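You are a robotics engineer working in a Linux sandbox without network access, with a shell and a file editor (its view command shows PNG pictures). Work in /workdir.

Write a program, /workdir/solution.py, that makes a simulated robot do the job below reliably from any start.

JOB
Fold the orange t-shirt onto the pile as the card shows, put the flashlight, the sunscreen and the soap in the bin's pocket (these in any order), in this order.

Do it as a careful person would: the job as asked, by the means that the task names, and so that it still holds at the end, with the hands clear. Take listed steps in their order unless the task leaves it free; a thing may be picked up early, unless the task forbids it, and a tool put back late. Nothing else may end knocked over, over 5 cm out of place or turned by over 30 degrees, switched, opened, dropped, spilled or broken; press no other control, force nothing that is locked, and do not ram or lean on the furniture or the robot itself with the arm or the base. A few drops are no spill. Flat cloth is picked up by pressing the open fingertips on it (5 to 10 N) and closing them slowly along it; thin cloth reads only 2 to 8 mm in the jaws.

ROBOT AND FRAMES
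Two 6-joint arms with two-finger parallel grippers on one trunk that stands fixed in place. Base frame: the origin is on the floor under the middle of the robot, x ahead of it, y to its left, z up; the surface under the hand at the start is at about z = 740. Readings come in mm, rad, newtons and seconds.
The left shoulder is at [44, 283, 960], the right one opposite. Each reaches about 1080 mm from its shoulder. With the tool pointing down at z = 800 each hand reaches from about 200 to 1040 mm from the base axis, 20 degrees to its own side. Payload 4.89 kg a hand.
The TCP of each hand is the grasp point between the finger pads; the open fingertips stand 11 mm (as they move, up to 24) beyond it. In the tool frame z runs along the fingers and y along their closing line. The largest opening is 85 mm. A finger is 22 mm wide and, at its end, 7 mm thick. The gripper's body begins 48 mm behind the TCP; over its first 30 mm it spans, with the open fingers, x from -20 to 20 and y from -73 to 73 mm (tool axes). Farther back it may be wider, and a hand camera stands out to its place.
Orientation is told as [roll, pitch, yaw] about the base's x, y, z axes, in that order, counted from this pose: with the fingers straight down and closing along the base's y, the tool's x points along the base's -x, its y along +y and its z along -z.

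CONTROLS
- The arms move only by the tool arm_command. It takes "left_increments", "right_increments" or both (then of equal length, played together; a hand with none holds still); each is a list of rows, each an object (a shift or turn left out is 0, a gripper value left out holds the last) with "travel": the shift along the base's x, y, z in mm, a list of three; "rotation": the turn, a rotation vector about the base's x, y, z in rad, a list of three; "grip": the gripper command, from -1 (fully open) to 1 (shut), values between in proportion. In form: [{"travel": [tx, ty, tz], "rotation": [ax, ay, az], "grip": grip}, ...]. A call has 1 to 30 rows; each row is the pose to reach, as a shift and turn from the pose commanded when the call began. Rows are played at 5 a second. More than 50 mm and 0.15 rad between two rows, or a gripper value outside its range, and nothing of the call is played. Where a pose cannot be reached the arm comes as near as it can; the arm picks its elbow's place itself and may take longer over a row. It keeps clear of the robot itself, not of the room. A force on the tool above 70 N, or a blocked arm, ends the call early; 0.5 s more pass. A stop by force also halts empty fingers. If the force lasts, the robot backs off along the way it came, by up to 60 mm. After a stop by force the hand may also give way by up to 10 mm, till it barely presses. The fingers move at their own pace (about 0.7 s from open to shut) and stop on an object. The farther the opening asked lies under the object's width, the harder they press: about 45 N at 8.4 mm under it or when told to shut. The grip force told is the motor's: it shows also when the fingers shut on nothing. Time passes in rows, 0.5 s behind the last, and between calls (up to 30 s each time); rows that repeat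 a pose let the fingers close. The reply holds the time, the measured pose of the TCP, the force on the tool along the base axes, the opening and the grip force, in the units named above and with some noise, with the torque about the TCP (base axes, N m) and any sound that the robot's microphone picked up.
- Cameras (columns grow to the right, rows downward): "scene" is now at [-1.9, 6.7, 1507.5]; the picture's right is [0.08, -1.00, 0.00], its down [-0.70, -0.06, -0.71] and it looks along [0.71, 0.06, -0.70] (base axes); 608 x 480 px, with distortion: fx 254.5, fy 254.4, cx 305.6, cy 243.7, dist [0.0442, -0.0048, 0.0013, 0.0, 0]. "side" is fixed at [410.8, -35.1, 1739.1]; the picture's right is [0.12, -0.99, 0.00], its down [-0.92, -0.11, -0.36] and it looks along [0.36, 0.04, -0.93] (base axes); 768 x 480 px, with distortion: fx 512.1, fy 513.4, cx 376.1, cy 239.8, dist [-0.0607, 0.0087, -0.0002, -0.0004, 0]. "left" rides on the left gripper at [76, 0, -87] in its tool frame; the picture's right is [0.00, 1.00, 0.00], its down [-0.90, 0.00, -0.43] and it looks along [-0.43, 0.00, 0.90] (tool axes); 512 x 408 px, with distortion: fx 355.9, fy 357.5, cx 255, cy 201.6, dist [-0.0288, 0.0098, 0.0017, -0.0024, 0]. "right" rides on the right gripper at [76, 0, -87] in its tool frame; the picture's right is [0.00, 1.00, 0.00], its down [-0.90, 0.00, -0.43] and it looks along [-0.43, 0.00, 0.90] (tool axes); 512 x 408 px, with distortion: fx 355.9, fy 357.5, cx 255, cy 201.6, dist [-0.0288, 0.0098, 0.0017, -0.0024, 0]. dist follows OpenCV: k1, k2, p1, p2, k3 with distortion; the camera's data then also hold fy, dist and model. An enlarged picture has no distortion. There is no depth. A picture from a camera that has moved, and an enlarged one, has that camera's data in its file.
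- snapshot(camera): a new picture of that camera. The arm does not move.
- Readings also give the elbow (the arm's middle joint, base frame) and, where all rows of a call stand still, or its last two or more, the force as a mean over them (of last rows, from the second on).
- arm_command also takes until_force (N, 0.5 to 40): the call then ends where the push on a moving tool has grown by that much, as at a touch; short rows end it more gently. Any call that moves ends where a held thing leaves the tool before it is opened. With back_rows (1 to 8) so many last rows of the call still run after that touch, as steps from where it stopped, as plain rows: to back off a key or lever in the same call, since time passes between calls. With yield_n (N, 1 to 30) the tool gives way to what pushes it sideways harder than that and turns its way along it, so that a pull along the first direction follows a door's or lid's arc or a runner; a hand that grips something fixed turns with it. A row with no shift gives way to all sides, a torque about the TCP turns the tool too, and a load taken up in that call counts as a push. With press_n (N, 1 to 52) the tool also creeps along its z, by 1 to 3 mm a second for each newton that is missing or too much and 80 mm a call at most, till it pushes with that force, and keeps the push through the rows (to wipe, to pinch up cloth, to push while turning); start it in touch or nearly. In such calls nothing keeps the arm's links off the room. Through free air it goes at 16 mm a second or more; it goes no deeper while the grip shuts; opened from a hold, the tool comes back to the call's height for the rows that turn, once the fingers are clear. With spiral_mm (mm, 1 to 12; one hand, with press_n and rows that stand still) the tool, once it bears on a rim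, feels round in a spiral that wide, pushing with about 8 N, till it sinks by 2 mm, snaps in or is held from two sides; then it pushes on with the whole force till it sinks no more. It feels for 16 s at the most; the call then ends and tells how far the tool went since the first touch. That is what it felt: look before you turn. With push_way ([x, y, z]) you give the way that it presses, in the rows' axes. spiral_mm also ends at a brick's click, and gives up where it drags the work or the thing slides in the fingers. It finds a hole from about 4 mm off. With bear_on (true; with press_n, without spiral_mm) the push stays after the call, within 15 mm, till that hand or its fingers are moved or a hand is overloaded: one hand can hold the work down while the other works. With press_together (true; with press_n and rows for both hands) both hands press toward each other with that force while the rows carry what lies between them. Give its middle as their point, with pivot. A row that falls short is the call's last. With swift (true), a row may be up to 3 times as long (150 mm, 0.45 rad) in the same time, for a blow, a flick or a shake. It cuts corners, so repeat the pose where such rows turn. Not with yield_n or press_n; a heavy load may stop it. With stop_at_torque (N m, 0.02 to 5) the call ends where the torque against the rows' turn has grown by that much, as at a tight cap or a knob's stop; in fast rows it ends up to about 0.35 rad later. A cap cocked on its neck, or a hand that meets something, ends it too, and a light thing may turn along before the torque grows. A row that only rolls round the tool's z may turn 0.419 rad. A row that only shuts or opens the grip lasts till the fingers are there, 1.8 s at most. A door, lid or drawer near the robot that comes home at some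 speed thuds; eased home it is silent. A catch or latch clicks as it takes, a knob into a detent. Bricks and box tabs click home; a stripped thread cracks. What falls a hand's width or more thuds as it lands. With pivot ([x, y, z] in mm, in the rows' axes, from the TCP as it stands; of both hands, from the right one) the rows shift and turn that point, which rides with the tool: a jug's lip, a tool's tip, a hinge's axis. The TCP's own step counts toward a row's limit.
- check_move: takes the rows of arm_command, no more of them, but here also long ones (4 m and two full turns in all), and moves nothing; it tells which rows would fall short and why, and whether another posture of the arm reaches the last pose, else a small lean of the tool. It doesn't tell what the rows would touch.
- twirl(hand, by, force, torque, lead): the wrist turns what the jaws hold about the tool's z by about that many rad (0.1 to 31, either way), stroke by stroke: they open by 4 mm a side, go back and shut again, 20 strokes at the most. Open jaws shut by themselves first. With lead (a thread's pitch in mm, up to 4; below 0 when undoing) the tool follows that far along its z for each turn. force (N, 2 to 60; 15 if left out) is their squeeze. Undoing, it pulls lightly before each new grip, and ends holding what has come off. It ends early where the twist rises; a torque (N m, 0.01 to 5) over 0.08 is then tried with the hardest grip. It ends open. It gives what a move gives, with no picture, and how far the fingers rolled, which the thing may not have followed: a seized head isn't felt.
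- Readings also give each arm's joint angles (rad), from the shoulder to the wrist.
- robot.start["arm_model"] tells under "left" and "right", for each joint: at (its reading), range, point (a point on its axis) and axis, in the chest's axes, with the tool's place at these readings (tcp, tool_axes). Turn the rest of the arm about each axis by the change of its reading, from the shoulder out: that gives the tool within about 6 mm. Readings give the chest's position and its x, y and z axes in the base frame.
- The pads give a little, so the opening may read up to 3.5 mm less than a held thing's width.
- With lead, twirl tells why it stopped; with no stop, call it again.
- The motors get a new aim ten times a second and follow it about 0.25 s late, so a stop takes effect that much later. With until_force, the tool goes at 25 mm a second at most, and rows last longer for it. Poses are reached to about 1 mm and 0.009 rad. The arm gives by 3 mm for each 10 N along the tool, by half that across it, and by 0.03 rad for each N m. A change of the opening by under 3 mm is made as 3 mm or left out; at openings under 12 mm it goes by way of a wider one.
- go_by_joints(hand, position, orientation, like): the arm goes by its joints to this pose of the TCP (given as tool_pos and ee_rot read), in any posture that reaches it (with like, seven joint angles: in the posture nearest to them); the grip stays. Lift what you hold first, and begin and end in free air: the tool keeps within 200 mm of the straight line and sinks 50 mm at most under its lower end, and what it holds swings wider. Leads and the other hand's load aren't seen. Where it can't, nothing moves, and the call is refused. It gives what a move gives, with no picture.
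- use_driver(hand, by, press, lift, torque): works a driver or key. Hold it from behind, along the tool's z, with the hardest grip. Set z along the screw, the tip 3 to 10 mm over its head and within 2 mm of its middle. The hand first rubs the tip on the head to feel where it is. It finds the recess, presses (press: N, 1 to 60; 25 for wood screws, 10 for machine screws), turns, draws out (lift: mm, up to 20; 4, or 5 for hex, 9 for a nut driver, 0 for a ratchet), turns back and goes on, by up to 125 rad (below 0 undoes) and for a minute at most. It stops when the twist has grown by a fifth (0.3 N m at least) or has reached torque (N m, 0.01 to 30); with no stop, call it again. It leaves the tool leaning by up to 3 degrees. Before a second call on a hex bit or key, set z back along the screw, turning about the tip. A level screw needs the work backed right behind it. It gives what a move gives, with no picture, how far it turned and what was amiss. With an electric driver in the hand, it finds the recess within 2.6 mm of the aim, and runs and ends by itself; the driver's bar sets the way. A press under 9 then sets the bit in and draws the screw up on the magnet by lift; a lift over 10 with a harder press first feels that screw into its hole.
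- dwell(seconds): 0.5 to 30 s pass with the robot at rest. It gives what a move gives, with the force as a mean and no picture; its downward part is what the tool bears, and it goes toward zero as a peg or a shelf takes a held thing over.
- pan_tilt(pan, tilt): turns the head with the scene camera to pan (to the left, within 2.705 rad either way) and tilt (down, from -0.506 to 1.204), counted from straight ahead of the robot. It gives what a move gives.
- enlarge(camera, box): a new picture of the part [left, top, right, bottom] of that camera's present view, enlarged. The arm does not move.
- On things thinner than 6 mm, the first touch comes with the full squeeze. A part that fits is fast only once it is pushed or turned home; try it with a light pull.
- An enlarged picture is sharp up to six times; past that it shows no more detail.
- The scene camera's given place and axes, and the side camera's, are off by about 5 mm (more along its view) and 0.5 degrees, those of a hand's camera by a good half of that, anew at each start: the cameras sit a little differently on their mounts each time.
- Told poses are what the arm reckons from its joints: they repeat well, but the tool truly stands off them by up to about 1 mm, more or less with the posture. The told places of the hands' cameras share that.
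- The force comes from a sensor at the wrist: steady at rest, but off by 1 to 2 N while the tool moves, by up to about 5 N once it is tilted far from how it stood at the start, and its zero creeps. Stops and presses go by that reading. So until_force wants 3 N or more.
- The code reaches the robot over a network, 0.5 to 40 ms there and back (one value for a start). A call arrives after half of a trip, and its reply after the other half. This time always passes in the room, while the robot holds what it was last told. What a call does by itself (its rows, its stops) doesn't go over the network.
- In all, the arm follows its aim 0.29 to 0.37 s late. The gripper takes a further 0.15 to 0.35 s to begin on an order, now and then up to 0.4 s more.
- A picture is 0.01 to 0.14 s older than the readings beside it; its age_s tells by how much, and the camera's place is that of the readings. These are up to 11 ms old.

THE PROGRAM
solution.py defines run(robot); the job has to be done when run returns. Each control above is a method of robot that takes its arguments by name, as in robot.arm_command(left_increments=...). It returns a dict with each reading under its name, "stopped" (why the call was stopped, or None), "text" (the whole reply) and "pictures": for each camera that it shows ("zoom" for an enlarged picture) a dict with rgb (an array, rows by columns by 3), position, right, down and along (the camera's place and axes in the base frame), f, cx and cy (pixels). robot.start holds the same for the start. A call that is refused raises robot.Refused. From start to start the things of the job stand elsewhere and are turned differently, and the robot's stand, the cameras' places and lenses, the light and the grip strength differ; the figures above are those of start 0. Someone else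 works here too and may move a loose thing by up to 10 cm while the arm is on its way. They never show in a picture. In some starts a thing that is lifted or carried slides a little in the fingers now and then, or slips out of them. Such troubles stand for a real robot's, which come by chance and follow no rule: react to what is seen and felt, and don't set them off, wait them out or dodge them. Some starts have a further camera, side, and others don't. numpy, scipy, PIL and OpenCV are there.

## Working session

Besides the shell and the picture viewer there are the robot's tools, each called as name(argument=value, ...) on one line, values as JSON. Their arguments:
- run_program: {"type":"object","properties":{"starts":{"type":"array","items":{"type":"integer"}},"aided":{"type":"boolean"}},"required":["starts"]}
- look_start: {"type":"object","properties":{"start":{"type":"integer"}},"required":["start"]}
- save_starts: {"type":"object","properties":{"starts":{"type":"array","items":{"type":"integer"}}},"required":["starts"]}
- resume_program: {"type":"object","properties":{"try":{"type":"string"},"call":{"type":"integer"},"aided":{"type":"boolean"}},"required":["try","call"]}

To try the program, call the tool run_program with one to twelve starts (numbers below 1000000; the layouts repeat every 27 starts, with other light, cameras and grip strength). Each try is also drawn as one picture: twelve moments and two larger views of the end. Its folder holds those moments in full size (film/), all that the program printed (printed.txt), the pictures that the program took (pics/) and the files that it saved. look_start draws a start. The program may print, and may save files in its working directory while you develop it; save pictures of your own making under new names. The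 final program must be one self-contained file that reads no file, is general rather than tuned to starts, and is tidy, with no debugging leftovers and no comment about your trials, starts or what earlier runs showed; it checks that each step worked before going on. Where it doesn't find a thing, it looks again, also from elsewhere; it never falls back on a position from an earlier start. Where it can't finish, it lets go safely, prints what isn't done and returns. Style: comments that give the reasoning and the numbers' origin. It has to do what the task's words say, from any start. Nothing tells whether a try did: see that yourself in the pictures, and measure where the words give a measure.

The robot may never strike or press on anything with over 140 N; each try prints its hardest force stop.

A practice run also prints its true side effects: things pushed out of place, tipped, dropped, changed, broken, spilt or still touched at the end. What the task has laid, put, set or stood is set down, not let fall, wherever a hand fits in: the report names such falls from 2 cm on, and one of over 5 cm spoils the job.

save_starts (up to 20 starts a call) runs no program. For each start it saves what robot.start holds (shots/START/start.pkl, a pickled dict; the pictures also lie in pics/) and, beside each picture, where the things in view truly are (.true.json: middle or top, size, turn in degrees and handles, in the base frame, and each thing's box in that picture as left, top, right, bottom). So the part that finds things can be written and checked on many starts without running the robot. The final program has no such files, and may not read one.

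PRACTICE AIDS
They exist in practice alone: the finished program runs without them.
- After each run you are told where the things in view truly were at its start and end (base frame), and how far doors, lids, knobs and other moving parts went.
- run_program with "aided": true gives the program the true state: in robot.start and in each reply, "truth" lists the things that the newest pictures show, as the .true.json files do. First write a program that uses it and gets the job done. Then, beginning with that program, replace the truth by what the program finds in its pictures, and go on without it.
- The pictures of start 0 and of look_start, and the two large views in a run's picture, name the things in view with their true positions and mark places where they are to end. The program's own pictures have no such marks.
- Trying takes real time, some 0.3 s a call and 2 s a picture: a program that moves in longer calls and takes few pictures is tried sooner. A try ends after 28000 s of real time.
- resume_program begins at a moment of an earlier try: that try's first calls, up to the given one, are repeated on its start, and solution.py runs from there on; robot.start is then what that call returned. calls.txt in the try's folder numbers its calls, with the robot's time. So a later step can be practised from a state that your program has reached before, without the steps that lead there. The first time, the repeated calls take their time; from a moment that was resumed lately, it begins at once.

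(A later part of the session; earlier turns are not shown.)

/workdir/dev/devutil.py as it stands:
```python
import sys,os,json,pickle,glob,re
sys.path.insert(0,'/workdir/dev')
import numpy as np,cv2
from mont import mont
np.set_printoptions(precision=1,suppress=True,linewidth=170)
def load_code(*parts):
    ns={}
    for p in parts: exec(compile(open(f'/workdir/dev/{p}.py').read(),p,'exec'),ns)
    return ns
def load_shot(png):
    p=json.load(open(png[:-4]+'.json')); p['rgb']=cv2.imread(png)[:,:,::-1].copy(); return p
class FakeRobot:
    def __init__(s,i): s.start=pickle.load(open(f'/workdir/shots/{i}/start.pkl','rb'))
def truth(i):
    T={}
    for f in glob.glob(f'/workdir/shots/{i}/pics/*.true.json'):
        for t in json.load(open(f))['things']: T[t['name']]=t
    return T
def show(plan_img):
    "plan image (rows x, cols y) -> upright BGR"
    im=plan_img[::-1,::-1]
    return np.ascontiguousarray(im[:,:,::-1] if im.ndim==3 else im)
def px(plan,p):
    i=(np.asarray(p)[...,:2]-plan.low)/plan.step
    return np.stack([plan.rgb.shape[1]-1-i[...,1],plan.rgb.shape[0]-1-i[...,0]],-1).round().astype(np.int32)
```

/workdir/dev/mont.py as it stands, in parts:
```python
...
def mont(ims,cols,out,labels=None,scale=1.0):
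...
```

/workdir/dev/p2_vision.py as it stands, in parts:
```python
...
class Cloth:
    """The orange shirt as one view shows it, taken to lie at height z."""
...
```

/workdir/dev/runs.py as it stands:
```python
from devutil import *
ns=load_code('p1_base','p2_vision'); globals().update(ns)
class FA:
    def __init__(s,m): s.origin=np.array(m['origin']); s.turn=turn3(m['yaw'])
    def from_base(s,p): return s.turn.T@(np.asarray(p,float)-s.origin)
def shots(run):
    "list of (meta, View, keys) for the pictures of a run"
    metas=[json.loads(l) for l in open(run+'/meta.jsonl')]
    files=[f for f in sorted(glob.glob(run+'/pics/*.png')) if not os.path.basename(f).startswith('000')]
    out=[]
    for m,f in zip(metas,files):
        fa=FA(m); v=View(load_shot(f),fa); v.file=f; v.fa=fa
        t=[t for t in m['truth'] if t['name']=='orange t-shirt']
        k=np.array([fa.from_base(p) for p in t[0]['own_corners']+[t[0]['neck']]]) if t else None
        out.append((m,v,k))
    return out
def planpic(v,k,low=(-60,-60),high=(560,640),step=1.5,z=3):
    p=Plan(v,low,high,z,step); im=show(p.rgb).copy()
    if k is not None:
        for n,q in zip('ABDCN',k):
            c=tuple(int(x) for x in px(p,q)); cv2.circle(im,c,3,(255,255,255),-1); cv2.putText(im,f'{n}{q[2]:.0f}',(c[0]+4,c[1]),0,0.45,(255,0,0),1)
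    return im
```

```bash
cd /workdir; for s in 0 1 2 3 4 5 7 8 9 13 14 17; do echo "== $s"; grep -E "TROUBLE|body|  box|collar|Error|TEXT" runs/014_start$s/log.txt | cut -c1-140 | tail -n +3; done
```

```text
== 0
  box [ 237.2 -142.5] -0.183 [396.  262.9]
  body [282.3 153.4] -0.22 fit15 0.27 fit30 0.36 kept 0.21 print False area 36032.0
  body [ 18.3 251.4] -0.04 fit15 1.00 fit30 1.00 kept 1.00 print False area 137736.0
  box [234.3 232.3] -0.03 [440.5 175.8]
  box [229.9 172.9] 0.101 [435.3 191. ]
  collar [235.9 -23.5] [357.9 162.3]
  collar [223.3 -24.6] [345.5 160. ]
  box [236.2 163.8] 0.038 [215.1 195.5]
  box [ 312.8 -178.9] -0.151 [223.6 178.3]
  box [130.5 204.5] 1.893 [227.1 197.3]
  box [ 303.2 -185.6] -0.133 [226.7 214.4]
  box [ 307.  -184.7] -0.136 [227.6 216.2]
  box [ 308.4 -183.6] -0.119 [227.1 216.7]
== 1
  box [ 216.6 -158.4] 0.048 [396.2 263. ]
  body [310.2  82.7] 0.76 fit15 0.32 fit30 0.39 kept 0.32 print False area 35808.0
  body [ 28.3 219.7] 0.08 fit15 0.96 fit30 1.00 kept 0.89 print False area 129948.0
  box [237. 244.] 0.098 [428.1 189.6]
  box [233.4 161.5] 0.044 [423.2 190.5]
  collar [227.3   2.9] [406.4 172.1]
  collar [229.4  11.1] [408.1 180.3]
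  box [302.1 172.2] 0.037 [218.4 191.1]
  box [ 290.4 -146.8] 0.071 [222.1 178.5]
  box [138.1 188.7] 1.923 [220.6 202.7]
  box [ 302.9 -156.3] 0.083 [239.3 239.2]
  box [ 297.6 -152.2] 0.075 [238.7 238.9]
  box [ 295.2 -151. ] 0.073 [236.1 237.4]
== 2
  box [ 243.4 -150.4] -0.213 [395.7 261.6]
  body [271.6 237.4] -0.14 fit15 0.28 fit30 0.43 kept 0.26 print False area 35032.0
  body [ 29.4 238.6] 0.01 fit15 0.97 fit30 1.00 kept 0.92 print False area 127672.0
  box [242. 231.] 0.0 [424. 182.]
  box [227.7 161.6] 0.007 [424.2 187.1]
  collar [228.5  -3.3] [367.6 159.3]
  collar [232.5   2.7] [371.6 165.3]
  box [260.2 170.3] 0.049 [212.9 192.3]
  box [ 311.7 -184.1] -0.176 [221.3 174.9]
  box [132.8 202.6] 1.808 [221.5 191.6]
  box [ 304.4 -193.4] -0.081 [228.1 212.5]
  box [ 305.6 -191.1] -0.102 [228.9 213.9]
  box [ 307.2 -189.6] -0.111 [228.8 214. ]
AttributeError: 'NoneType' object has no attribute 'moved'
== 3
  box [ 288.6 -170.6] 0.1 [398.  260.5]
  body [221.2 282. ] -0.14 fit15 0.29 fit30 0.43 kept 0.29 print False area 35856.0
  body [ 28.5 242.4] -0.0 fit15 0.98 fit30 1.00 kept 0.95 print False area 131400.0
  box [239. 240.] 0.0 [434. 176.]
  box [231.4 153.7] 0.013 [428.3 184.3]
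TROUBLE the right hand has no hold of the shirt
== 4
  box [ 222.9 -175.8] -0.026 [392.1 259. ]
  body [421.4 286.5] -2.96 fit15 0.33 fit30 0.36 kept 0.37 print False area 35812.0
  body [ 33.8 223.5] -0.01 fit15 0.84 fit30 1.00 kept 0.61 print False area 131576.0
  body [ 34.9 231.9] -0.01 fit15 0.83 fit30 0.89 kept 0.61 print False area 124256.0
  body [ 38.1 234. ] -0.02 fit15 0.70 fit30 0.89 kept 0.58 print False area 123136.0
TROUBLE the shirt does not lie flat
  body [264.8  75.8] 1.5 fit15 0.64 fit30 0.68 kept 0.42 print False area 103612.0
  body [ 43.2 237.3] 0.07 fit15 0.38 fit30 0.72 kept 0.21 print False area 112340.0
  body [ 40.7 215.6] 0.13 fit15 0.47 fit30 0.76 kept 0.34 print False area 105912.0
  body [ 40.9 213.9] 0.12 fit15 0.60 fit30 0.74 kept 0.37 print False area 105056.0
TROUBLE the shirt does not lie flat
== 5
  box [ 250.1 -169.4] 0.069 [400.4 264.1]
  body [242.8 344.3] -0.03 fit15 0.28 fit30 0.42 kept 0.26 print False area 35924.0
  body [ 37.1 223. ] 0.05 fit15 0.98 fit30 1.00 kept 0.95 print False area 132488.0
  box [255.3 245.5] 0.132 [445.7 186. ]
  box [235. 162.] 0.0 [434. 188.]
  collar [240.  -2.] [444. 160.]
  collar [240.   6.] [444. 168.]
  box [332.7 176.4] -0.018 [220.6 192.4]
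  box [ 324.1 -142.1] 0.085 [225.7 181.2]
  box [138.  193.3] 1.97 [229.6 195. ]
  box [ 319.5 -157.1] 0.061 [220.5 228.9]
  box [ 320.4 -154.5] 0.075 [222.2 230.2]
  box [ 324.9 -155.1] 0.153 [227.9 225.7]
== 7
  box [ 250.9 -149.8] -0.137 [402.1 264.3]
  body [250.7 196.8] -0.3 fit15 0.29 fit30 0.41 kept 0.24 print False area 34840.0
  body [ 18.7 248.4] -0.0 fit15 1.00 fit30 1.00 kept 1.00 print False area 133116.0
  box [227.7 240.6] -0.022 [430.4 185.8]
  box [227.5 169.4] 0.11 [424.3 192.5]
  collar [227.7 -25.1] [265.7 148.4]
  collar [239.8 -16.2] [276.8 158.6]
  box [155.4 145.8] 0.062 [210.8 204.4]
  box [ 285.7 -169.7] -0.111 [220.2 174.5]
  box [130.1 199.4] 1.778 [221.3 203. ]
  box [ 265. -171.] -0.0 [238. 214.]
  box [ 278.5 -168. ] -0.083 [231.5 216.9]
  box [ 278.9 -168.2] -0.083 [230.7 216.7]
AttributeError: 'NoneType' object has no attribute 'moved'
== 8
  box [ 251.8 -165.4] 0.215 [402.4 264.4]
  body [230.7 256.3] -0.04 fit15 0.28 fit30 0.42 kept 0.26 print False area 34940.0
  body [ 22.9 252.9] -0.04 fit15 1.00 fit30 1.00 kept 1.00 print False area 137364.0
[53] arm_ let_go<turn_in<fold_sides real=1360 t=102.9 L[334. 245.  30.] y-0.0 l0.25 F[ 0.8  0.5 -0.3] w25.6 R[ 40. 245.  12.] y-0.0 l0.58 F[
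  box [234.8 254.2] -0.021 [432.1 178.1]
  box [226.2 156.2] 0.081 [428.6 185.5]
  collar [222.5 -36.5] [300.6 125.7]
  collar [228.8 -24.8] [305.9 137.9]
  box [197. 129.] 0.0 [214. 198.]
  box [ 286.9 -167.4] 0.227 [217.8 175.5]
  box [133.4 188. ] 1.882 [218.5 194.6]
  box [ 280.8 -175.2] 0.264 [218.2 213.5]
  box [ 281.8 -173. ] 0.249 [217.8 213.8]
  box [ 284.1 -173.2] 0.264 [219.7 212.6]
== 9
  box [ 227.1 -170. ] 0.156 [399.2 263.1]
  body [281.6 296.6] -2.41 fit15 0.32 fit30 0.36 kept 0.34 print False area 34604.0
  body [ 25.2 250.8] -0.06 fit15 0.97 fit30 1.00 kept 0.92 print False area 135332.0
[52] arm_ turn_in<fold_sides<main real=1362 t=115.7 L[337. 227.  10.] y-0.1 l0.20 F[ 0.3 -0.9 -0.1] w26.0 R[ 39. 233.  11.] y-0.1 l0.45 F[-0
[53] arm_ let_go<turn_in<fold_sides real=1375 t=116.8 L[336. 233.  30.] y-0.1 l0.20 F[ 0.7 -0.1 -0.7] w26.0 R[ 39. 235.  21.] y-0.1 l0.45 F[
  box [238.7 243.3] -0.044 [434.2 183.9]
  box [226.8 168.2] 0.088 [427.5 193.3]
  collar [238.6 -37.9] [358.  141.7]
  collar [246.8 -32.1] [365.6 148.2]
  box [238.7 146.9] -0.036 [215.1 200.8]
  box [ 297.3 -154.4] 0.176 [219.1 176.4]
  box [132.6 197.5] 1.846 [226.2 195.9]
  box [ 306.2 -164.3] 0.286 [226.6 244.7]
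  box [ 304.3 -164.4] 0.259 [225.6 249.6]
  box [ 304.  -165.7] 0.268 [225.3 251.2]
== 13
  box [ 225.1 -166.2] 0.129 [394.4 260.7]
  body [283.  251.9] -0.3 fit15 0.29 fit30 0.41 kept 0.26 print False area 35644.0
  body [ 23.1 254.2] -0.0 fit15 1.00 fit30 1.00 kept 1.00 print False area 143436.0
[45] arm_ travel<travel<pinch real=1252 t=102.3 L[326.  62.  70.] y-0.0 l0.13 F[-0.5  0.4 -0.2] w30.4 R[ 37.  -7. 123.] y-0.0 l0.55 F[-0.1  
  box [238. 245.] 0.0 [436. 174.]
  box [234. 162.] 0.0 [436. 180.]
  collar [230. -18.] [289. 144.]
  collar [232. -14.] [291. 148.]
  box [178.2 154.2] -0.026 [213.6 180.9]
  box [ 272.8 -149.7] 0.151 [220.5 176.9]
  box [135.4 198.2] 1.915 [224.  180.4]
  box [ 265.8 -153. ] 0.175 [227.4 196. ]
  box [ 267.6 -152.5] 0.19 [226.1 194.8]
  box [ 270.2 -152.6] 0.19 [225.  194.4]
== 14
  box [ 236.7 -158.4] -0.239 [392.  259.8]
  body [414.1 258.6] -2.94 fit15 0.33 fit30 0.36 kept 0.37 print False area 36300.0
  body [ 18.6 265.2] -0.05 fit15 0.97 fit30 1.00 kept 0.92 print False area 132592.0
[52] arm_ turn_in<fold_sides<main real=1331 t=107.5 L[313. 247.  11.] y-0.0 l0.10 F[ 0.1 -0.6  0.6] w25.5 R[ 41. 243.  13.] y0.1 l0.81 F[-2.
[53] arm_ let_go<turn_in<fold_sides real=1349 t=109.4 L[313. 252.  30.] y-0.0 l0.10 F[-0.1  0.  -0.7] w25.5 R[ 39. 245.  21.] y0.1 l0.81 F[-
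  box [227.  261.7] -0.083 [446.1 186.9]
  box [236.  158.7] 0.027 [434.4 194.8]
  collar [216.3 -32.3] [261.3 127.1]
  collar [208.3 -18. ] [252.9 141.2]
  box [155.8 139.8] 0.032 [229.8 201.8]
  box [ 312.  -189.2] -0.21 [225.8 180.1]
  box [138.3 195.1] 1.893 [229.6 201.1]
  box [ 303.8 -193.9] -0.191 [224.3 222.4]
  box [ 304.7 -193.5] -0.197 [225.5 223.2]
  box [ 305.7 -191.8] -0.223 [224.9 224.8]
AttributeError: 'NoneType' object has no attribute 'moved'
== 17
  box [ 249.2 -164.7] 0.038 [396.9 261.4]
  body [290.9 244. ] -2.64 fit15 0.32 fit30 0.37 kept 0.34 print False area 34884.0
  body [ 20.2 268.7] -0.06 fit15 1.00 fit30 1.00 kept 1.00 print False area 141880.0
  box [233. 244.] 0.0 [434. 164.]
  box [233.2 172.3] 0.016 [432.5 177.5]
  collar [228.3 -36.4] [290.1 136.9]
  collar [226.3 -29.5] [288.  143.6]
  box [181.6 150.4] -0.031 [220.  181.5]
  box [ 283.6 -134.1] 0.06 [220.1 175. ]
  box [136.8 193.8] 1.869 [220. 180.]
  box [ 277.6 -144.2] 0.038 [214.2 214.6]
  box [ 278.6 -141.5] 0.038 [216.4 212.9]
  box [ 282.  -141.4] 0.071 [217.9 212.3]
```

```bash
cd /workdir/dev; cat > fin.py <<'EOF'
import sys
from runs import *
def fin(run,starts,idx=-1,cols=4):
    ims=[];lab=[]
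    for s in starts:
        S=shots(f'/workdir/runs/{run}_start{s}')
        m,v,k=S[idx]
        im=v.rgb[:,:,::-1].copy()
        ims.append(im[20:330,60:450]); lab.append(f"{s} n{m['n']}")
    mont(ims,cols,'/workdir/view/a.png',lab,1.0)
if __name__=='__main__': fin(sys.argv[1],*[eval(a) for a in sys.argv[2:]])
EOF
python3 fin.py 014 "[0,1,2,3,4,5,7,8,9,13,14,17]"
```

```text
(no output)
```

View /workdir/view/a.png

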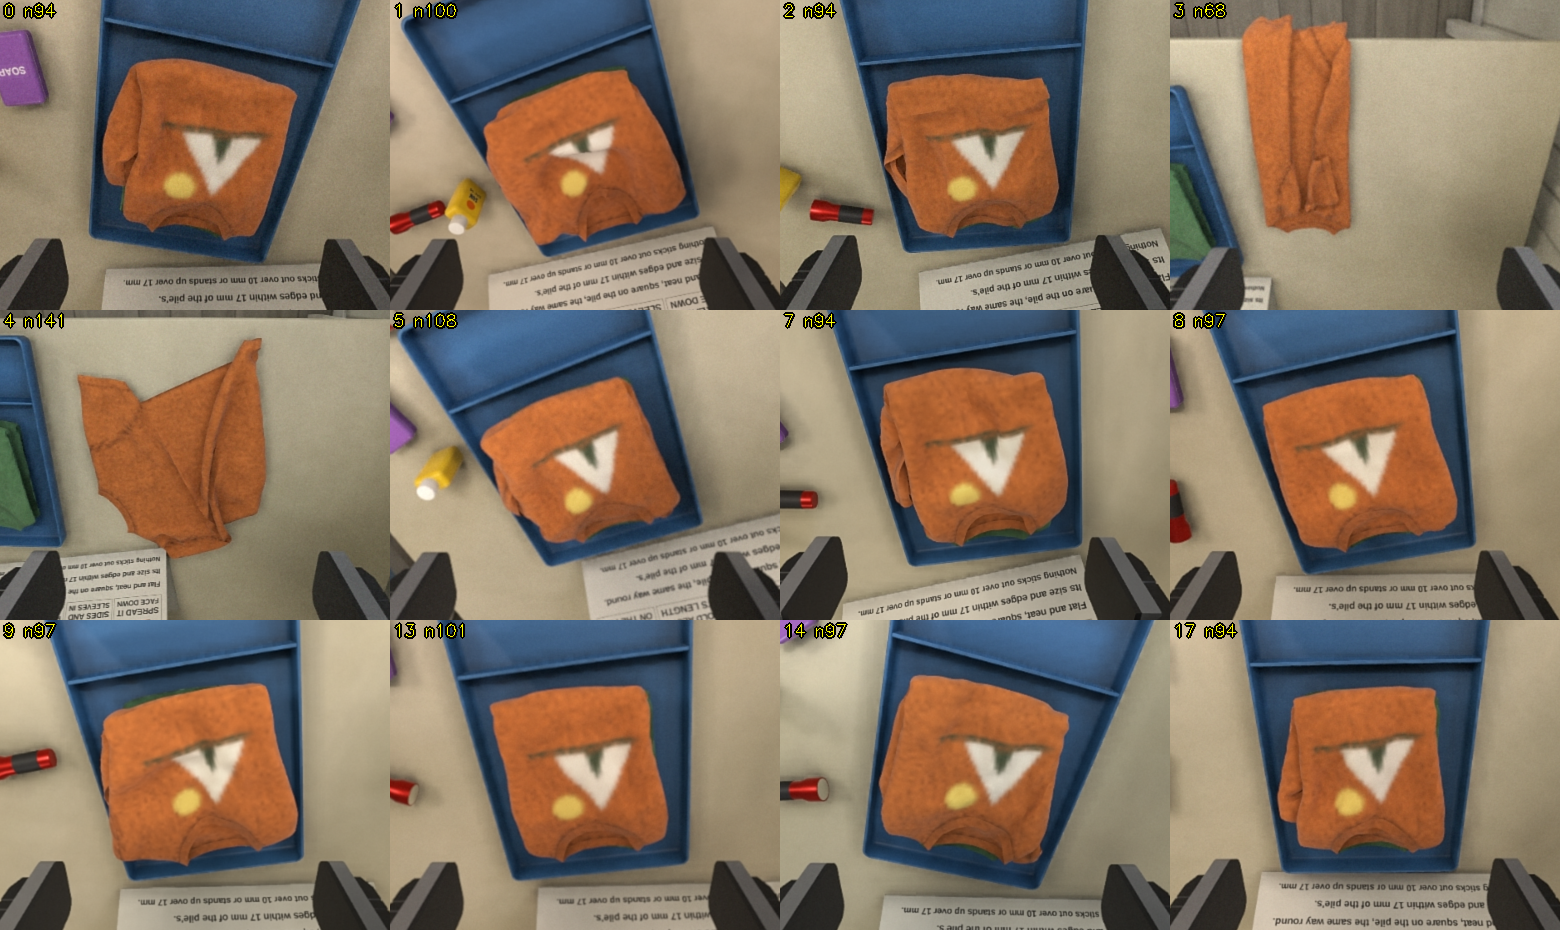

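```bash
cd /workdir; for s in 0 1 2 5 7 8 9 13 14 17; do echo "== $s"; grep -E "lay_on_pile|TRUTH" runs/014_start$s/log.txt | grep -E "pinch<lay|carry<lay|TRUTH" | tail -n 10 | cut -c1-170 | grep -vE "travel|touch" | sed 's/real=[0-9]* //'| head -7; done | cut -c1-150 | head -80
```

```text
== 0
   TRUTH [[118.0, 307.0, 2.0], [66.0, 262.0, 12.0], [95.0, 192.0, 17.0], [155.0, 235.0, 12.0], [110.0, 296.0, 2.0]] 0.27 34.0
   TRUTH [[118.0, 307.0, 2.0], [66.0, 262.0, 12.0], [95.0, 192.0, 17.0], [155.0, 235.0, 12.0], [110.0, 296.0, 2.0]] 0.27 34.0
[79] arm_ pinch<lay_on_pile<main t=146.9 L[230. 129.   8.] y-2.8 l0.32 F[-0.4  0.2  5. ] w6.1 R[96. 86.  7.] y0.3 l0.29 F[-0.1  1.9  4.1] w5.7
[80] arm_ carry<lay_on_pile<main t=152.6 L[ 441. -127.  293.] y-1.7 l0.52 F[-0.4 -0.7 -1.7] w5.7 R[ 420. -267.  291.] y1.4 l0.50 F[ 2.2 -0.6 -0.5] w5.
[81] arm_ carry<lay_on_pile<main t=156.0 L[226. -95.  60.] y-1.7 l0.70 F[-0.1 -0.1 -1.2] w5.2 R[ 204. -233.   60.] y1.4 l0.69 F[ 3.9 -0.3  0.3] w5.2
   TRUTH [[387.0, -145.0, 65.0], [348.0, -264.0, 53.0], [326.0, -224.0, 54.0], [341.0, -155.0, 68.0], [412.0, -188.0, 47.0]] 0.3 86.0
   TRUTH [[392.0, -144.0, 64.0], [351.0, -266.0, 53.0], [332.0, -220.0, 51.0], [348.0, -156.0, 65.0], [415.0, -188.0, 47.0]] 0.3 83.0
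== 1
   TRUTH [[133.0, 293.0, 9.0], [57.0, 267.0, 4.0], [159.0, 165.0, 7.0], [145.0, 234.0, 5.0], [85.0, 282.0, 2.0]] 0.26 41.0
   TRUTH [[133.0, 293.0, 9.0], [57.0, 267.0, 4.0], [159.0, 165.0, 7.0], [145.0, 234.0, 5.0], [85.0, 282.0, 2.0]] 0.26 41.0
[85] arm_ pinch<lay_on_pile<main t=172.3 L[238. 122.   8.] y-2.8 l0.15 F[-0.5 -1.5  4.7] w2.5 R[107.  71.   8.] y0.4 l0.15 F[ 0.3 -0.   2.4] w1.5
[86] arm_ carry<lay_on_pile<main t=178.2 L[405. -69. 285.] y-1.5 l0.90 F[-1.1 -0.6 -1.8] w2.0 R[ 414. -208.  285.] y1.6 l0.50 F[ 0.6  0.9 -1.8] w1.5
[87] arm_ carry<lay_on_pile<main t=181.9 L[187. -84.  60.] y-1.5 l0.70 F[-0.2  0.  -0.9] w2.0 R[ 197. -223.   60.] y1.6 l0.70 F[ 0.8  1.1 -1.7] w1.5
   TRUTH [[370.0, -38.0, 36.0], [344.0, -246.0, 8.0], [347.0, -174.0, 57.0], [355.0, -121.0, 48.0], [418.0, -145.0, 47.0]] 0.34 91.0
   TRUTH [[366.0, -36.0, 35.0], [343.0, -243.0, 9.0], [343.0, -170.0, 57.0], [351.0, -118.0, 49.0], [412.0, -142.0, 47.0]] 0.34 89.0
== 2
   TRUTH [[132.0, 308.0, 4.0], [73.0, 265.0, 16.0], [120.0, 170.0, 12.0], [132.0, 243.0, 6.0], [106.0, 296.0, 2.0]] 0.26 44.0
   TRUTH [[132.0, 308.0, 4.0], [73.0, 265.0, 16.0], [120.0, 170.0, 12.0], [132.0, 243.0, 6.0], [106.0, 296.0, 2.0]] 0.26 44.0
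[79] arm_ pinch<lay_on_pile<main t=157.6 L[223. 126.  12.] y-2.9 l0.51 F[-0.3  1.2  1.4] w4.9 R[88. 90. 13.] y0.3 l0.54 F[ 0.7 -0.   0.1] w5.5
[80] arm_ carry<lay_on_pile<main t=163.9 L[ 441. -136.  286.] y-1.7 l0.94 F[ 1.4 -0.2  1.5] w4.1 R[ 417. -274.  286.] y1.4 l0.60 F[-1.3  1.4 -0.1] w5.
[81] arm_ carry<lay_on_pile<main t=167.4 L[227. -98.  61.] y-1.7 l0.70 F[ 1.5 -0.7  4. ] w4.1 R[ 203. -236.   61.] y1.4 l0.70 F[-0.7  1.6  1.8] w5.2
   TRUTH [[408.0, -157.0, 56.0], [344.0, -296.0, 26.0], [300.0, -222.0, 57.0], [336.0, -186.0, 75.0], [408.0, -201.0, 48.0]] 0.3 82.0
   TRUTH [[412.0, -159.0, 55.0], [343.0, -293.0, 24.0], [303.0, -216.0, 54.0], [341.0, -184.0, 73.0], [411.0, -202.0, 48.0]] 0.3 82.0
== 5
   TRUTH [[127.0, 315.0, 2.0], [69.0, 281.0, 2.0], [148.0, 172.0, 8.0], [158.0, 177.0, 18.0], [101.0, 278.0, 2.0]] 0.26 49.0
   TRUTH [[127.0, 315.0, 2.0], [69.0, 281.0, 2.0], [148.0, 172.0, 8.0], [158.0, 177.0, 18.0], [101.0, 278.0, 2.0]] 0.26 49.0
[93] arm_ pinch<lay_on_pile<main t=178.4 L[243. 124.   7.] y-2.8 l0.15 F[-0.5  0.6  8. ] w5.3 R[110.  83.  10.] y0.3 l0.15 F[-1.6 -1.4  8.7] w3.7
[94] arm_ carry<lay_on_pile<main t=184.1 L[437. -62. 294.] y-1.5 l0.81 F[ 1.8 -0.8  0.2] w3.9 R[ 449. -203.  293.] y1.7 l0.50 F[-0.5 -0.2 -1.5] w3.2
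[95] arm_ carry<lay_on_pile<main t=188.1 L[220. -81.  59.] y-1.5 l0.70 F[ 1.  -0.1  1.4] w3.9 R[ 232. -221.   59.] y1.7 l0.70 F[-1.5 -0.1 -0.1] w3.2
   TRUTH [[420.0, -53.0, 58.0], [370.0, -236.0, 24.0], [338.0, -146.0, 69.0], [324.0, -118.0, 62.0], [420.0, -141.0, 47.0]] 0.3 82.0
   TRUTH [[423.0, -49.0, 55.0], [372.0, -234.0, 23.0], [340.0, -139.0, 66.0], [324.0, -114.0, 54.0], [423.0, -135.0, 47.0]] 0.31 83.0
== 7
   TRUTH [[120.0, 294.0, 5.0], [69.0, 261.0, 12.0], [133.0, 217.0, 12.0], [205.0, 240.0, 8.0], [111.0, 299.0, 2.0]] 0.27 47.0
   TRUTH [[120.0, 294.0, 5.0], [69.0, 261.0, 12.0], [133.0, 217.0, 12.0], [205.0, 240.0, 8.0], [111.0, 299.0, 2.0]] 0.27 47.0
[79] arm_ pinch<lay_on_pile<main t=169.3 L[218. 124.   9.] y-2.9 l0.35 F[-0.6 -1.9  3.1] w7.6 R[81. 93.  7.] y0.2 l0.27 F[-0.2 -0.4  3.2] w7.2
[80] arm_ carry<lay_on_pile<main t=175.0 L[ 412. -113.  286.] y-1.7 l0.71 F[0.1 3.2 2.5] w6.5 R[ 397. -252.  286.] y1.5 l0.70 F[-1.   0.7  0.2] w6.8
[81] arm_ carry<lay_on_pile<main t=178.3 L[195. -89.  60.] y-1.7 l0.70 F[0.4 2.6 3.9] w6.5 R[ 180. -228.   60.] y1.5 l0.70 F[-0.7  0.8  1.2] w7.2
   TRUTH [[361.0, -111.0, 53.0], [312.0, -280.0, 43.0], [311.0, -158.0, 58.0], [334.0, -111.0, 72.0], [380.0, -165.0, 47.0]] 0.32 79.0
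   TRUTH [[378.0, -116.0, 51.0], [318.0, -282.0, 41.0], [326.0, -160.0, 56.0], [352.0, -116.0, 70.0], [391.0, -171.0, 47.0]] 0.31 79.0
== 8
   TRUTH [[114.0, 293.0, 2.0], [96.0, 253.0, 3.0], [135.0, 170.0, 7.0], [161.0, 232.0, 4.0], [99.0, 279.0, 2.0]] 0.27 36.0
   TRUTH [[114.0, 293.0, 2.0], [96.0, 253.0, 3.0], [135.0, 170.0, 7.0], [161.0, 232.0, 4.0], [99.0, 279.0, 2.0]] 0.27 36.0
[82] arm_ pinch<lay_on_pile<main t=153.2 L[229. 119.   8.] y-2.8 l0.31 F[-2.3  0.7  3.8] w6.0 R[98. 72.  8.] y0.3 l0.30 F[0.  0.6 5.6] w6.8
[83] arm_ carry<lay_on_pile<main t=159.7 L[388. -73. 282.] y-1.3 l0.50 F[ 1.2 -0.1  0. ] w4.0 R[ 418. -209.  284.] y1.8 l0.70 F[ 0.1 -2.3  1.7] w5.6
[84] arm_ carry<lay_on_pile<main t=163.1 L[ 175. -121.   59.] y-1.3 l0.70 F[ 2.8 -0.3  0.7] w4.0 R[ 206. -258.   60.] y1.8 l0.70 F[ 0.2 -2.   1.7] w5.
   TRUTH [[358.0, -68.0, 58.0], [394.0, -265.0, 21.0], [308.0, -168.0, 60.0], [322.0, -142.0, 72.0], [380.0, -148.0, 48.0]] 0.31 81.0
   TRUTH [[359.0, -65.0, 55.0], [394.0, -264.0, 20.0], [308.0, -167.0, 60.0], [323.0, -141.0, 68.0], [381.0, -147.0, 48.0]] 0.3 80.0
== 9
   TRUTH [[132.0, 304.0, 4.0], [39.0, 247.0, 15.0], [135.0, 177.0, 9.0], [179.0, 226.0, 5.0], [97.0, 296.0, 2.0]] 0.27 42.0
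   TRUTH [[132.0, 304.0, 4.0], [39.0, 247.0, 15.0], [135.0, 177.0, 9.0], [179.0, 226.0, 5.0], [97.0, 296.0, 2.0]] 0.27 42.0
[82] arm_ pinch<lay_on_pile<main t=169.7 L[226. 124.  12.] y-2.8 l0.51 F[-1.6  0.5  3.8] w3.6 R[95. 75. 13.] y0.4 l0.55 F[-0.7  0.5  0.8] w2.1
[83] arm_ carry<lay_on_pile<main t=175.9 L[403. -64. 291.] y-1.4 l0.50 F[ 0.1  0.3 -0.9] w2.3 R[ 426. -203.  291.] y1.7 l0.60 F[-0.9 -0.9 -1.3] w1.6
[84] arm_ carry<lay_on_pile<main t=179.4 L[ 188. -103.   61.] y-1.4 l0.70 F[1.9 2.  0.2] w2.3 R[ 213. -241.   60.] y1.7 l0.70 F[-0.4 -0.7 -1.5] w1.6
   TRUTH [[362.0, -75.0, 64.0], [393.0, -244.0, 42.0], [369.0, -176.0, 58.0], [326.0, -109.0, 71.0], [408.0, -121.0, 47.0]] 0.33 79.0
   TRUTH [[361.0, -75.0, 64.0], [393.0, -244.0, 42.0], [368.0, -176.0, 57.0], [325.0, -109.0, 67.0], [407.0, -121.0, 47.0]] 0.33 80.0
== 13
   TRUTH [[117.0, 301.0, 6.0], [98.0, 262.0, 4.0], [161.0, 177.0, 12.0], [89.0, 171.0, 17.0], [111.0, 293.0, 2.0]] 0.25 38.0
   TRUTH [[117.0, 301.0, 6.0], [98.0, 262.0, 4.0], [161.0, 177.0, 12.0], [89.0, 171.0, 17.0], [111.0, 293.0, 2.0]] 0.25 38.0
[86] arm_ pinch<lay_on_pile<main t=185.6 L[235. 128.   8.] y-2.8 l0.32 F[0.3 1.3 3.3] w5.3 R[104.  78.   8.] y0.4 l0.30 F[ 0.6 -0.1  5.7] w6.4
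[87] arm_ carry<lay_on_pile<main t=191.2 L[380. -63. 289.] y-1.4 l0.49 F[-0.6  0.5 -0.3] w4.4 R[ 402. -201.  289.] y1.7 l0.62 F[ 0.5  0.6 -1.6] w5.5
[88] arm_ carry<lay_on_pile<main t=194.6 L[165. -95.  60.] y-1.4 l0.70 F[0.1 1.4 2.4] w4.4 R[ 186. -233.   61.] y1.7 l0.70 F[0.7 1.7 0.4] w5.5
   TRUTH [[352.0, -73.0, 47.0], [320.0, -182.0, 57.0], [268.0, -134.0, 66.0], [303.0, -185.0, 55.0], [371.0, -132.0, 47.0]] 0.27 82.0
   TRUTH [[353.0, -74.0, 47.0], [322.0, -181.0, 56.0], [271.0, -132.0, 66.0], [305.0, -185.0, 55.0], [373.0, -132.0, 47.0]] 0.27 82.0
== 14
   TRUTH [[143.0, 315.0, 4.0], [82.0, 257.0, 7.0], [134.0, 208.0, 13.0], [195.0, 216.0, 5.0], [123.0, 281.0, 2.0]] 0.26 39.0
   TRUTH [[143.0, 315.0, 4.0], [82.0, 257.0, 7.0], [134.0, 208.0, 13.0], [195.0, 216.0, 5.0], [123.0, 281.0, 2.0]] 0.26 39.0
[82] arm_ pinch<lay_on_pile<main t=160.2 L[238. 120.   8.] y-2.8 l0.31 F[-0.5  1.3  4.3] w4.8 R[105.  75.  14.] y0.3 l0.33 F[-1.6  3.  10.3] w6.8
[83] arm_ carry<lay_on_pile<main t=165.8 L[ 443. -145.  295.] y-1.8 l0.50 F[-0.  -0.5 -0.7] w4.4 R[ 413. -282.  294.] y1.4 l0.69 F[-0.9 -0.4  1. ] w5.
[84] arm_ carry<lay_on_pile<main t=170.1 L[ 230. -101.   60.] y-1.8 l0.70 F[ 1.2 -0.5  1.6] w4.4 R[ 201. -237.   61.] y1.4 l0.70 F[ 1.4 -1.2  4.9] w5.
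   TRUTH [[424.0, -118.0, 61.0], [350.0, -277.0, 56.0], [339.0, -218.0, 52.0], [361.0, -168.0, 66.0], [401.0, -202.0, 48.0]] 0.29 84.0
   TRUTH [[424.0, -117.0, 61.0], [353.0, -278.0, 52.0], [340.0, -218.0, 51.0], [363.0, -168.0, 64.0], [403.0, -202.0, 47.0]] 0.29 83.0
== 17
   TRUTH [[104.0, 289.0, 3.0], [86.0, 244.0, 13.0], [101.0, 186.0, 14.0], [135.0, 166.0, 17.0], [111.0, 286.0, 1.0]] 0.25 42.0
   TRUTH [[104.0, 289.0, 3.0], [86.0, 244.0, 13.0], [101.0, 186.0, 14.0], [135.0, 166.0, 17.0], [111.0, 286.0, 1.0]] 0.25 42.0
[79] arm_ pinch<lay_on_pile<main t=163.9 L[233. 120.   6.] y-2.8 l0.10 F[-1.3 -0.5  6.2] w5.1 R[99. 78.  6.] y0.3 l0.35 F[-0.2  1.9  5.4] w5.7
[80] arm_ carry<lay_on_pile<main t=169.5 L[399. -58. 284.] y-1.5 l0.50 F[ 0.4 -0.2 -0.7] w4.9 R[ 407. -198.  284.] y1.6 l0.71 F[-0.1  0.9  0.2] w5.1
[81] arm_ carry<lay_on_pile<main t=173.7 L[182. -70.  60.] y-1.5 l0.70 F[1.6 0.3 0.4] w4.9 R[ 189. -210.   59.] y1.6 l0.70 F[0.  0.5 2.3] w5.1
   TRUTH [[371.0, -91.0, 55.0], [338.0, -199.0, 55.0], [316.0, -179.0, 54.0], [280.0, -145.0, 58.0], [376.0, -132.0, 48.0]] 0.27 81.0
   TRUTH [[373.0, -88.0, 56.0], [346.0, -197.0, 56.0], [319.0, -174.0, 52.0], [281.0, -145.0, 52.0], [377.0, -127.0, 47.0]] 0.27 80.0
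```

```bash
cd /workdir/dev; cat > fin2.py <<'EOF'
import sys
from runs import *
def stage(run,starts,who,which=-1,cols=5,half=150,step=1.0,z=8):
    ims=[];lab=[]
    for s in starts:
        S=[x for x in shots(f'/workdir/runs/{run}_start{s}') if who in x[0]['who']]
        if not S: continue
        m,v,k=S[which]
        c=Cloth(v,z).points.mean(0)
        h=np.broadcast_to(half,2)
        ims.append(planpic(v,k,c-h,c+h,step,z)); lab.append(f"{s} n{m['n']}")
    mont(ims,cols,'/workdir/view/a.png',lab,1.0)
if __name__=='__main__': stage(sys.argv[1],*[eval(a) for a in sys.argv[2:]])
EOF
python3 fin2.py 014 "[0,1,2,5,7,8,9,13,14,17]" '"lay_on_pile"'
```

```text
(no output)
```

View /workdir/view/a.png

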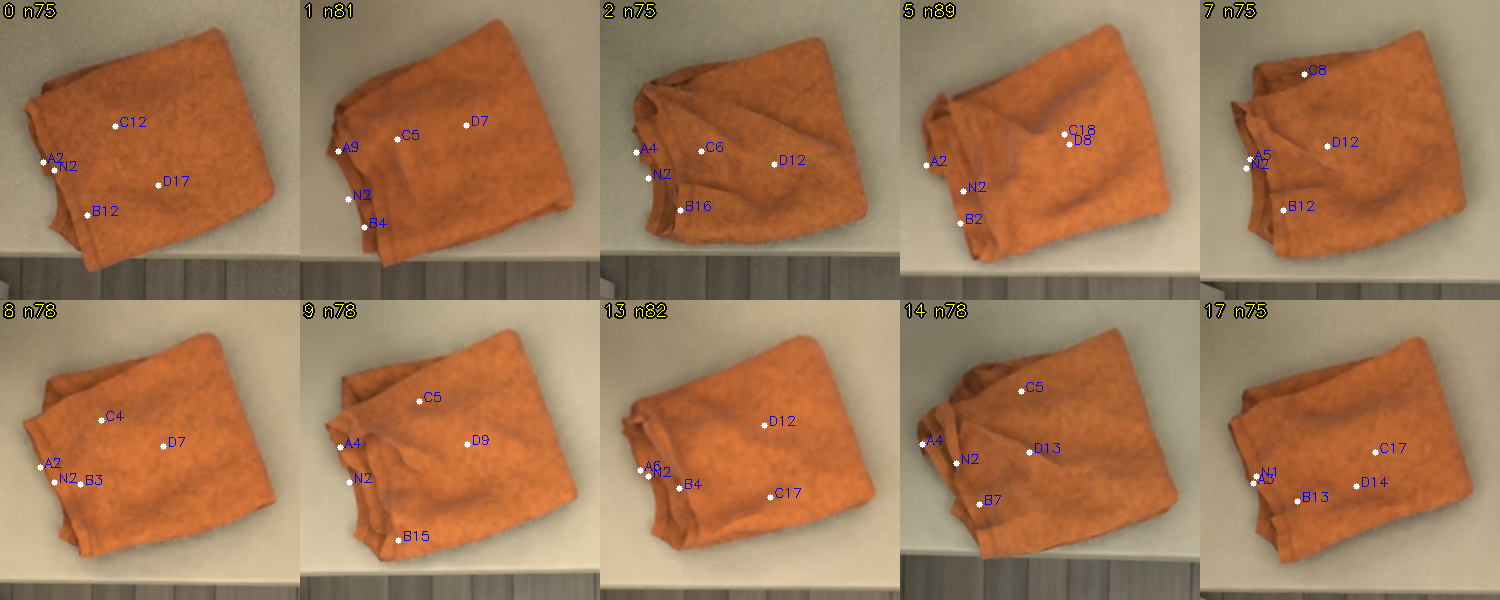

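```bash
cd /workdir/dev; cat > fin3.py <<'EOF'
import sys
from runs import *
def stages(run,starts,specs,cols=10,half=(250,125),step=1.6,z=5):
    ims=[];lab=[]
    for who,which in specs:
      for s in starts:
        S=[x for x in shots(f'/workdir/runs/{run}_start{s}') if who in x[0]['who']]
        if not S: continue
        m,v,k=S[which]
        c=Cloth(v,z).points.mean(0)
        h=np.broadcast_to(half,2)
        ims.append(planpic(v,k,c-h,c+h,step,z)); lab.append(f"{s} n{m['n']} z{[t['top_z']-740 for t in m['truth'] if 'top_z' in t and 'orange' in t['name']]}")
    mont(ims,cols,'/workdir/view/a.png',lab,1.0)
if __name__=='__main__': stages(sys.argv[1],*[eval(a) for a in sys.argv[2:]])
EOF
python3 fin3.py 014 "[0,1,2,5,7,8,9,13,14,17]" '[("fold_sides",-1),("fold_in_half",0)]'; grep -E "fold_in_half" ../runs/014_start{0,3,8}/log.txt | grep -E "pinch<|carry" | grep -v "travel\|touch" | sed 's/real=[0-9]* //' | cut -c19-190
```

```text
/log.txt:[61] arm_ pinch<fold_in_half<main t=115.3 L[ 42. 223.   4.] y-1.6 l0.00 F[ 0.8 -0.8  5.6] w2.1 R[35. 84.  2.] y1.5 l0.01 F[1.7 0.1 4.8] w2.3
/log.txt:[62] arm_ carry<fold_in_half<main t=118.2 L[112. 230. 164.] y-1.6 l0.30 F[-0.2 -0.8 -0.8] w1.7 R[106.  90. 164.] y1.5 l0.30 F[ 1.2  0.1 -0.5] w2.3
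/log.txt:[65] arm_ carry<fold_in_half<main t=120.8 L[322. 229.  19.] y-1.7 l0.30 F[-0.  -0.5  0.8] w1.7 R[306.  89.  20.] y1.5 l0.69 F[ 3.   1.8 -1.6] w2.3
/log.txt:[65] arm_ pinch<fold_in_half<main t=129.9 L[ 37. 221.   2.] y-1.6 l0.00 F[0.6 0.3 0.7] w2.1 R[32. 81.  1.] y1.5 l0.00 F[0.3 0.2 0. ] w0.0
/log.txt:[64] arm_ pinch<fold_in_half<main t=121.9 L[ 40. 211.   5.] y-1.6 l0.01 F[ 0.4 -0.1  5.3] w5.6 R[33. 72.  2.] y1.5 l0.01 F[ 0.6 -1.1  5.3] w6.0
/log.txt:[65] arm_ carry<fold_in_half<main t=125.1 L[ 68. 213. 160.] y-1.6 l0.30 F[ 0.2 -0.6 -0.5] w5.2 R[ 60.  72. 160.] y1.5 l0.29 F[-1.  -1.8  0.7] w3.2
/log.txt:[68] arm_ carry<fold_in_half<main t=127.6 L[274. 201.  21.] y-1.7 l0.30 F[-1.6  0.2  0.7] w5.2 R[256.  61.  21.] y1.4 l0.56 F[-0.2 -1.4  1.3] w3.2
```

View /workdir/view/a.png

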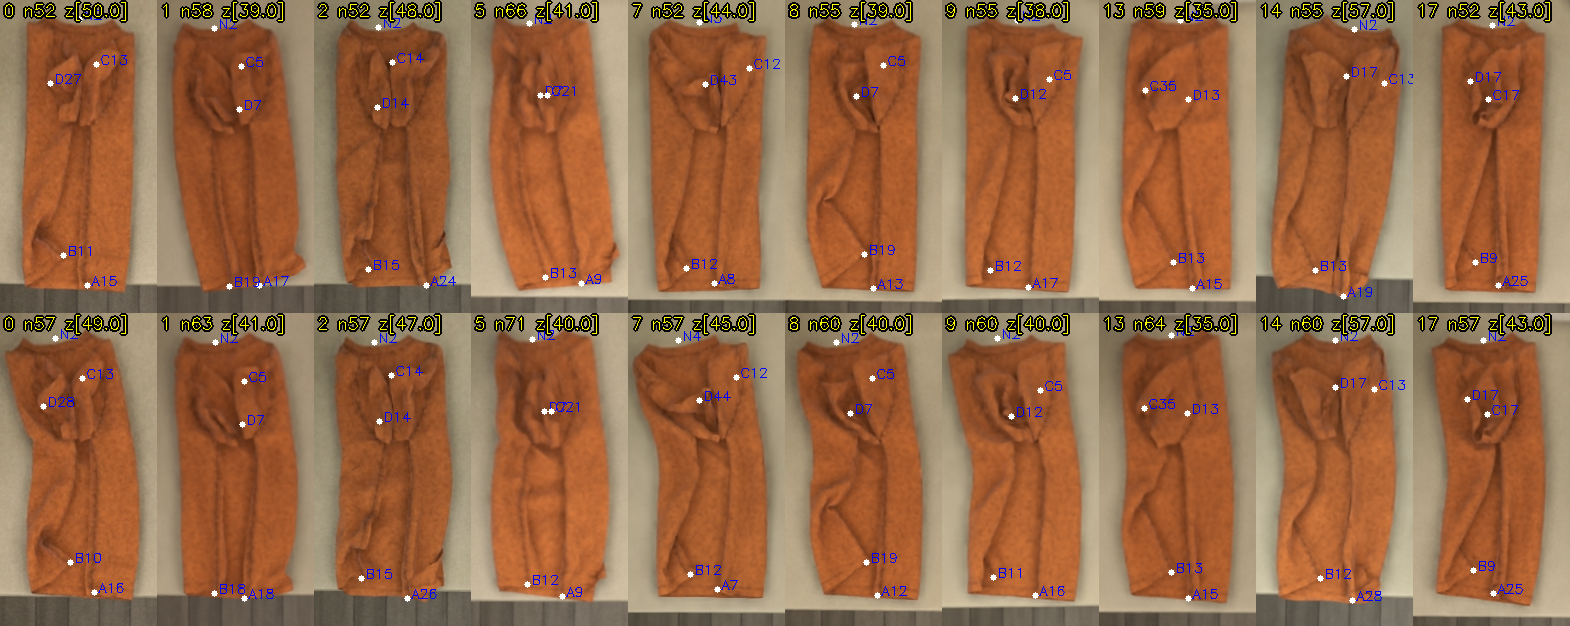

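```bash
cd /workdir/dev; python3 - <<'EOF'
from runs import *
ims=[];lab=[]
for s in [0,1,2,3,4,5,7,8,9,13,14,17]:
    S=[x for x in shots(f'/workdir/runs/014_start{s}') if x[0]['who'][-2:-1]==['spread'] or 'spread' in x[0]['who']]
    S=[x for x in S if x[0]['who'][2]=='look' and x[0]['who'][3]=='spread']
    m,v,k=S[0]
    ims.append(planpic(v,k,(-20,-30),(500,520),1.42,3)); lab.append(f"{s} n{m['n']} z{[t['top_z']-740 for t in m['truth'] if 'top_z' in t and 'orange' in t['name']]}")
mont(ims,4,'/workdir/view/a.png',lab,1.0)
EOF
```

```text
Traceback (most recent call last):
  File "<stdin>", line 6, in <module>
IndexError: list index out of range
```

View /workdir/view/a.png

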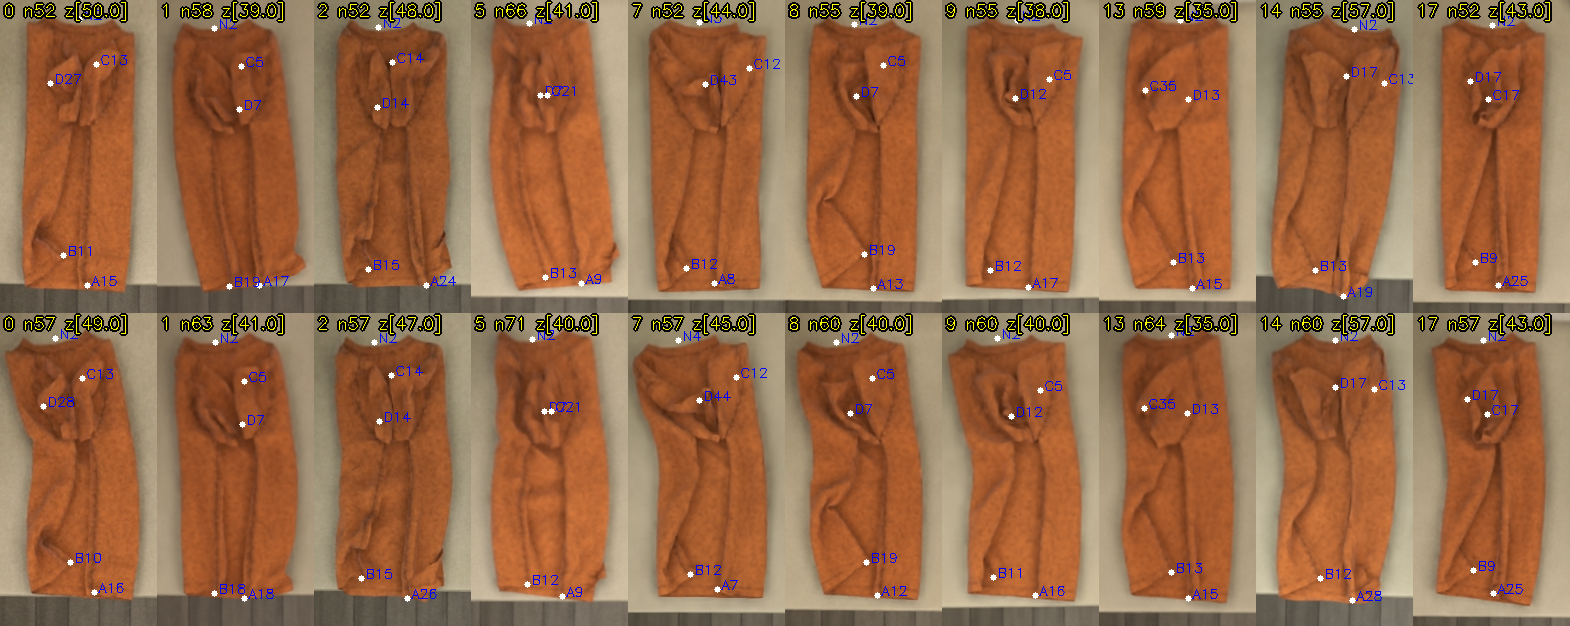

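```bash
cd /workdir/dev; cat > flat.py <<'EOF'
import sys
from runs import *
def flat(run,starts,which=0,cols=4):
  ims=[];lab=[]
  for s in starts:
    S=[x for x in shots(f'/workdir/runs/{run}_start{s}') if 'look' in x[0]['who'] and x[0]['who'][x[0]['who'].index('look')+1]=='spread']
    if not S: continue
    m,v,k=S[which]
    ims.append(planpic(v,k,(-20,-30),(500,520),1.42,3)); lab.append(f"{s} n{m['n']} z{[t['top_z']-740 for t in m['truth'] if 'top_z' in t and 'orange' in t['name']]}")
  mont(ims,cols,'/workdir/view/a.png',lab,1.0)
if __name__=='__main__': flat(sys.argv[1],*[eval(a) for a in sys.argv[2:]])
EOF
python3 -c "
from runs import *
for m,v,k in shots('/workdir/runs/014_start0')[:8]: print(m['who'])"; python3 flat.py 014 "[0,1,2,3,4,5,7,8,9,13,14,17]"
```

```text
['picture', 'survey', 'g', 'main']
['picture', 'survey', 'g', 'main']
['picture', 'look', 'take_hem', 'spread', 'main']
['picture', 'look', 'take_hem', 'spread', 'main']
['picture', 'look', 'take_hem', 'spread', 'main']
['picture', 'look', 'lay_out', 'spread', 'main']
['picture', 'look', 'spread', 'main']
['picture', 'look', 'fold_sides', 'main']
```

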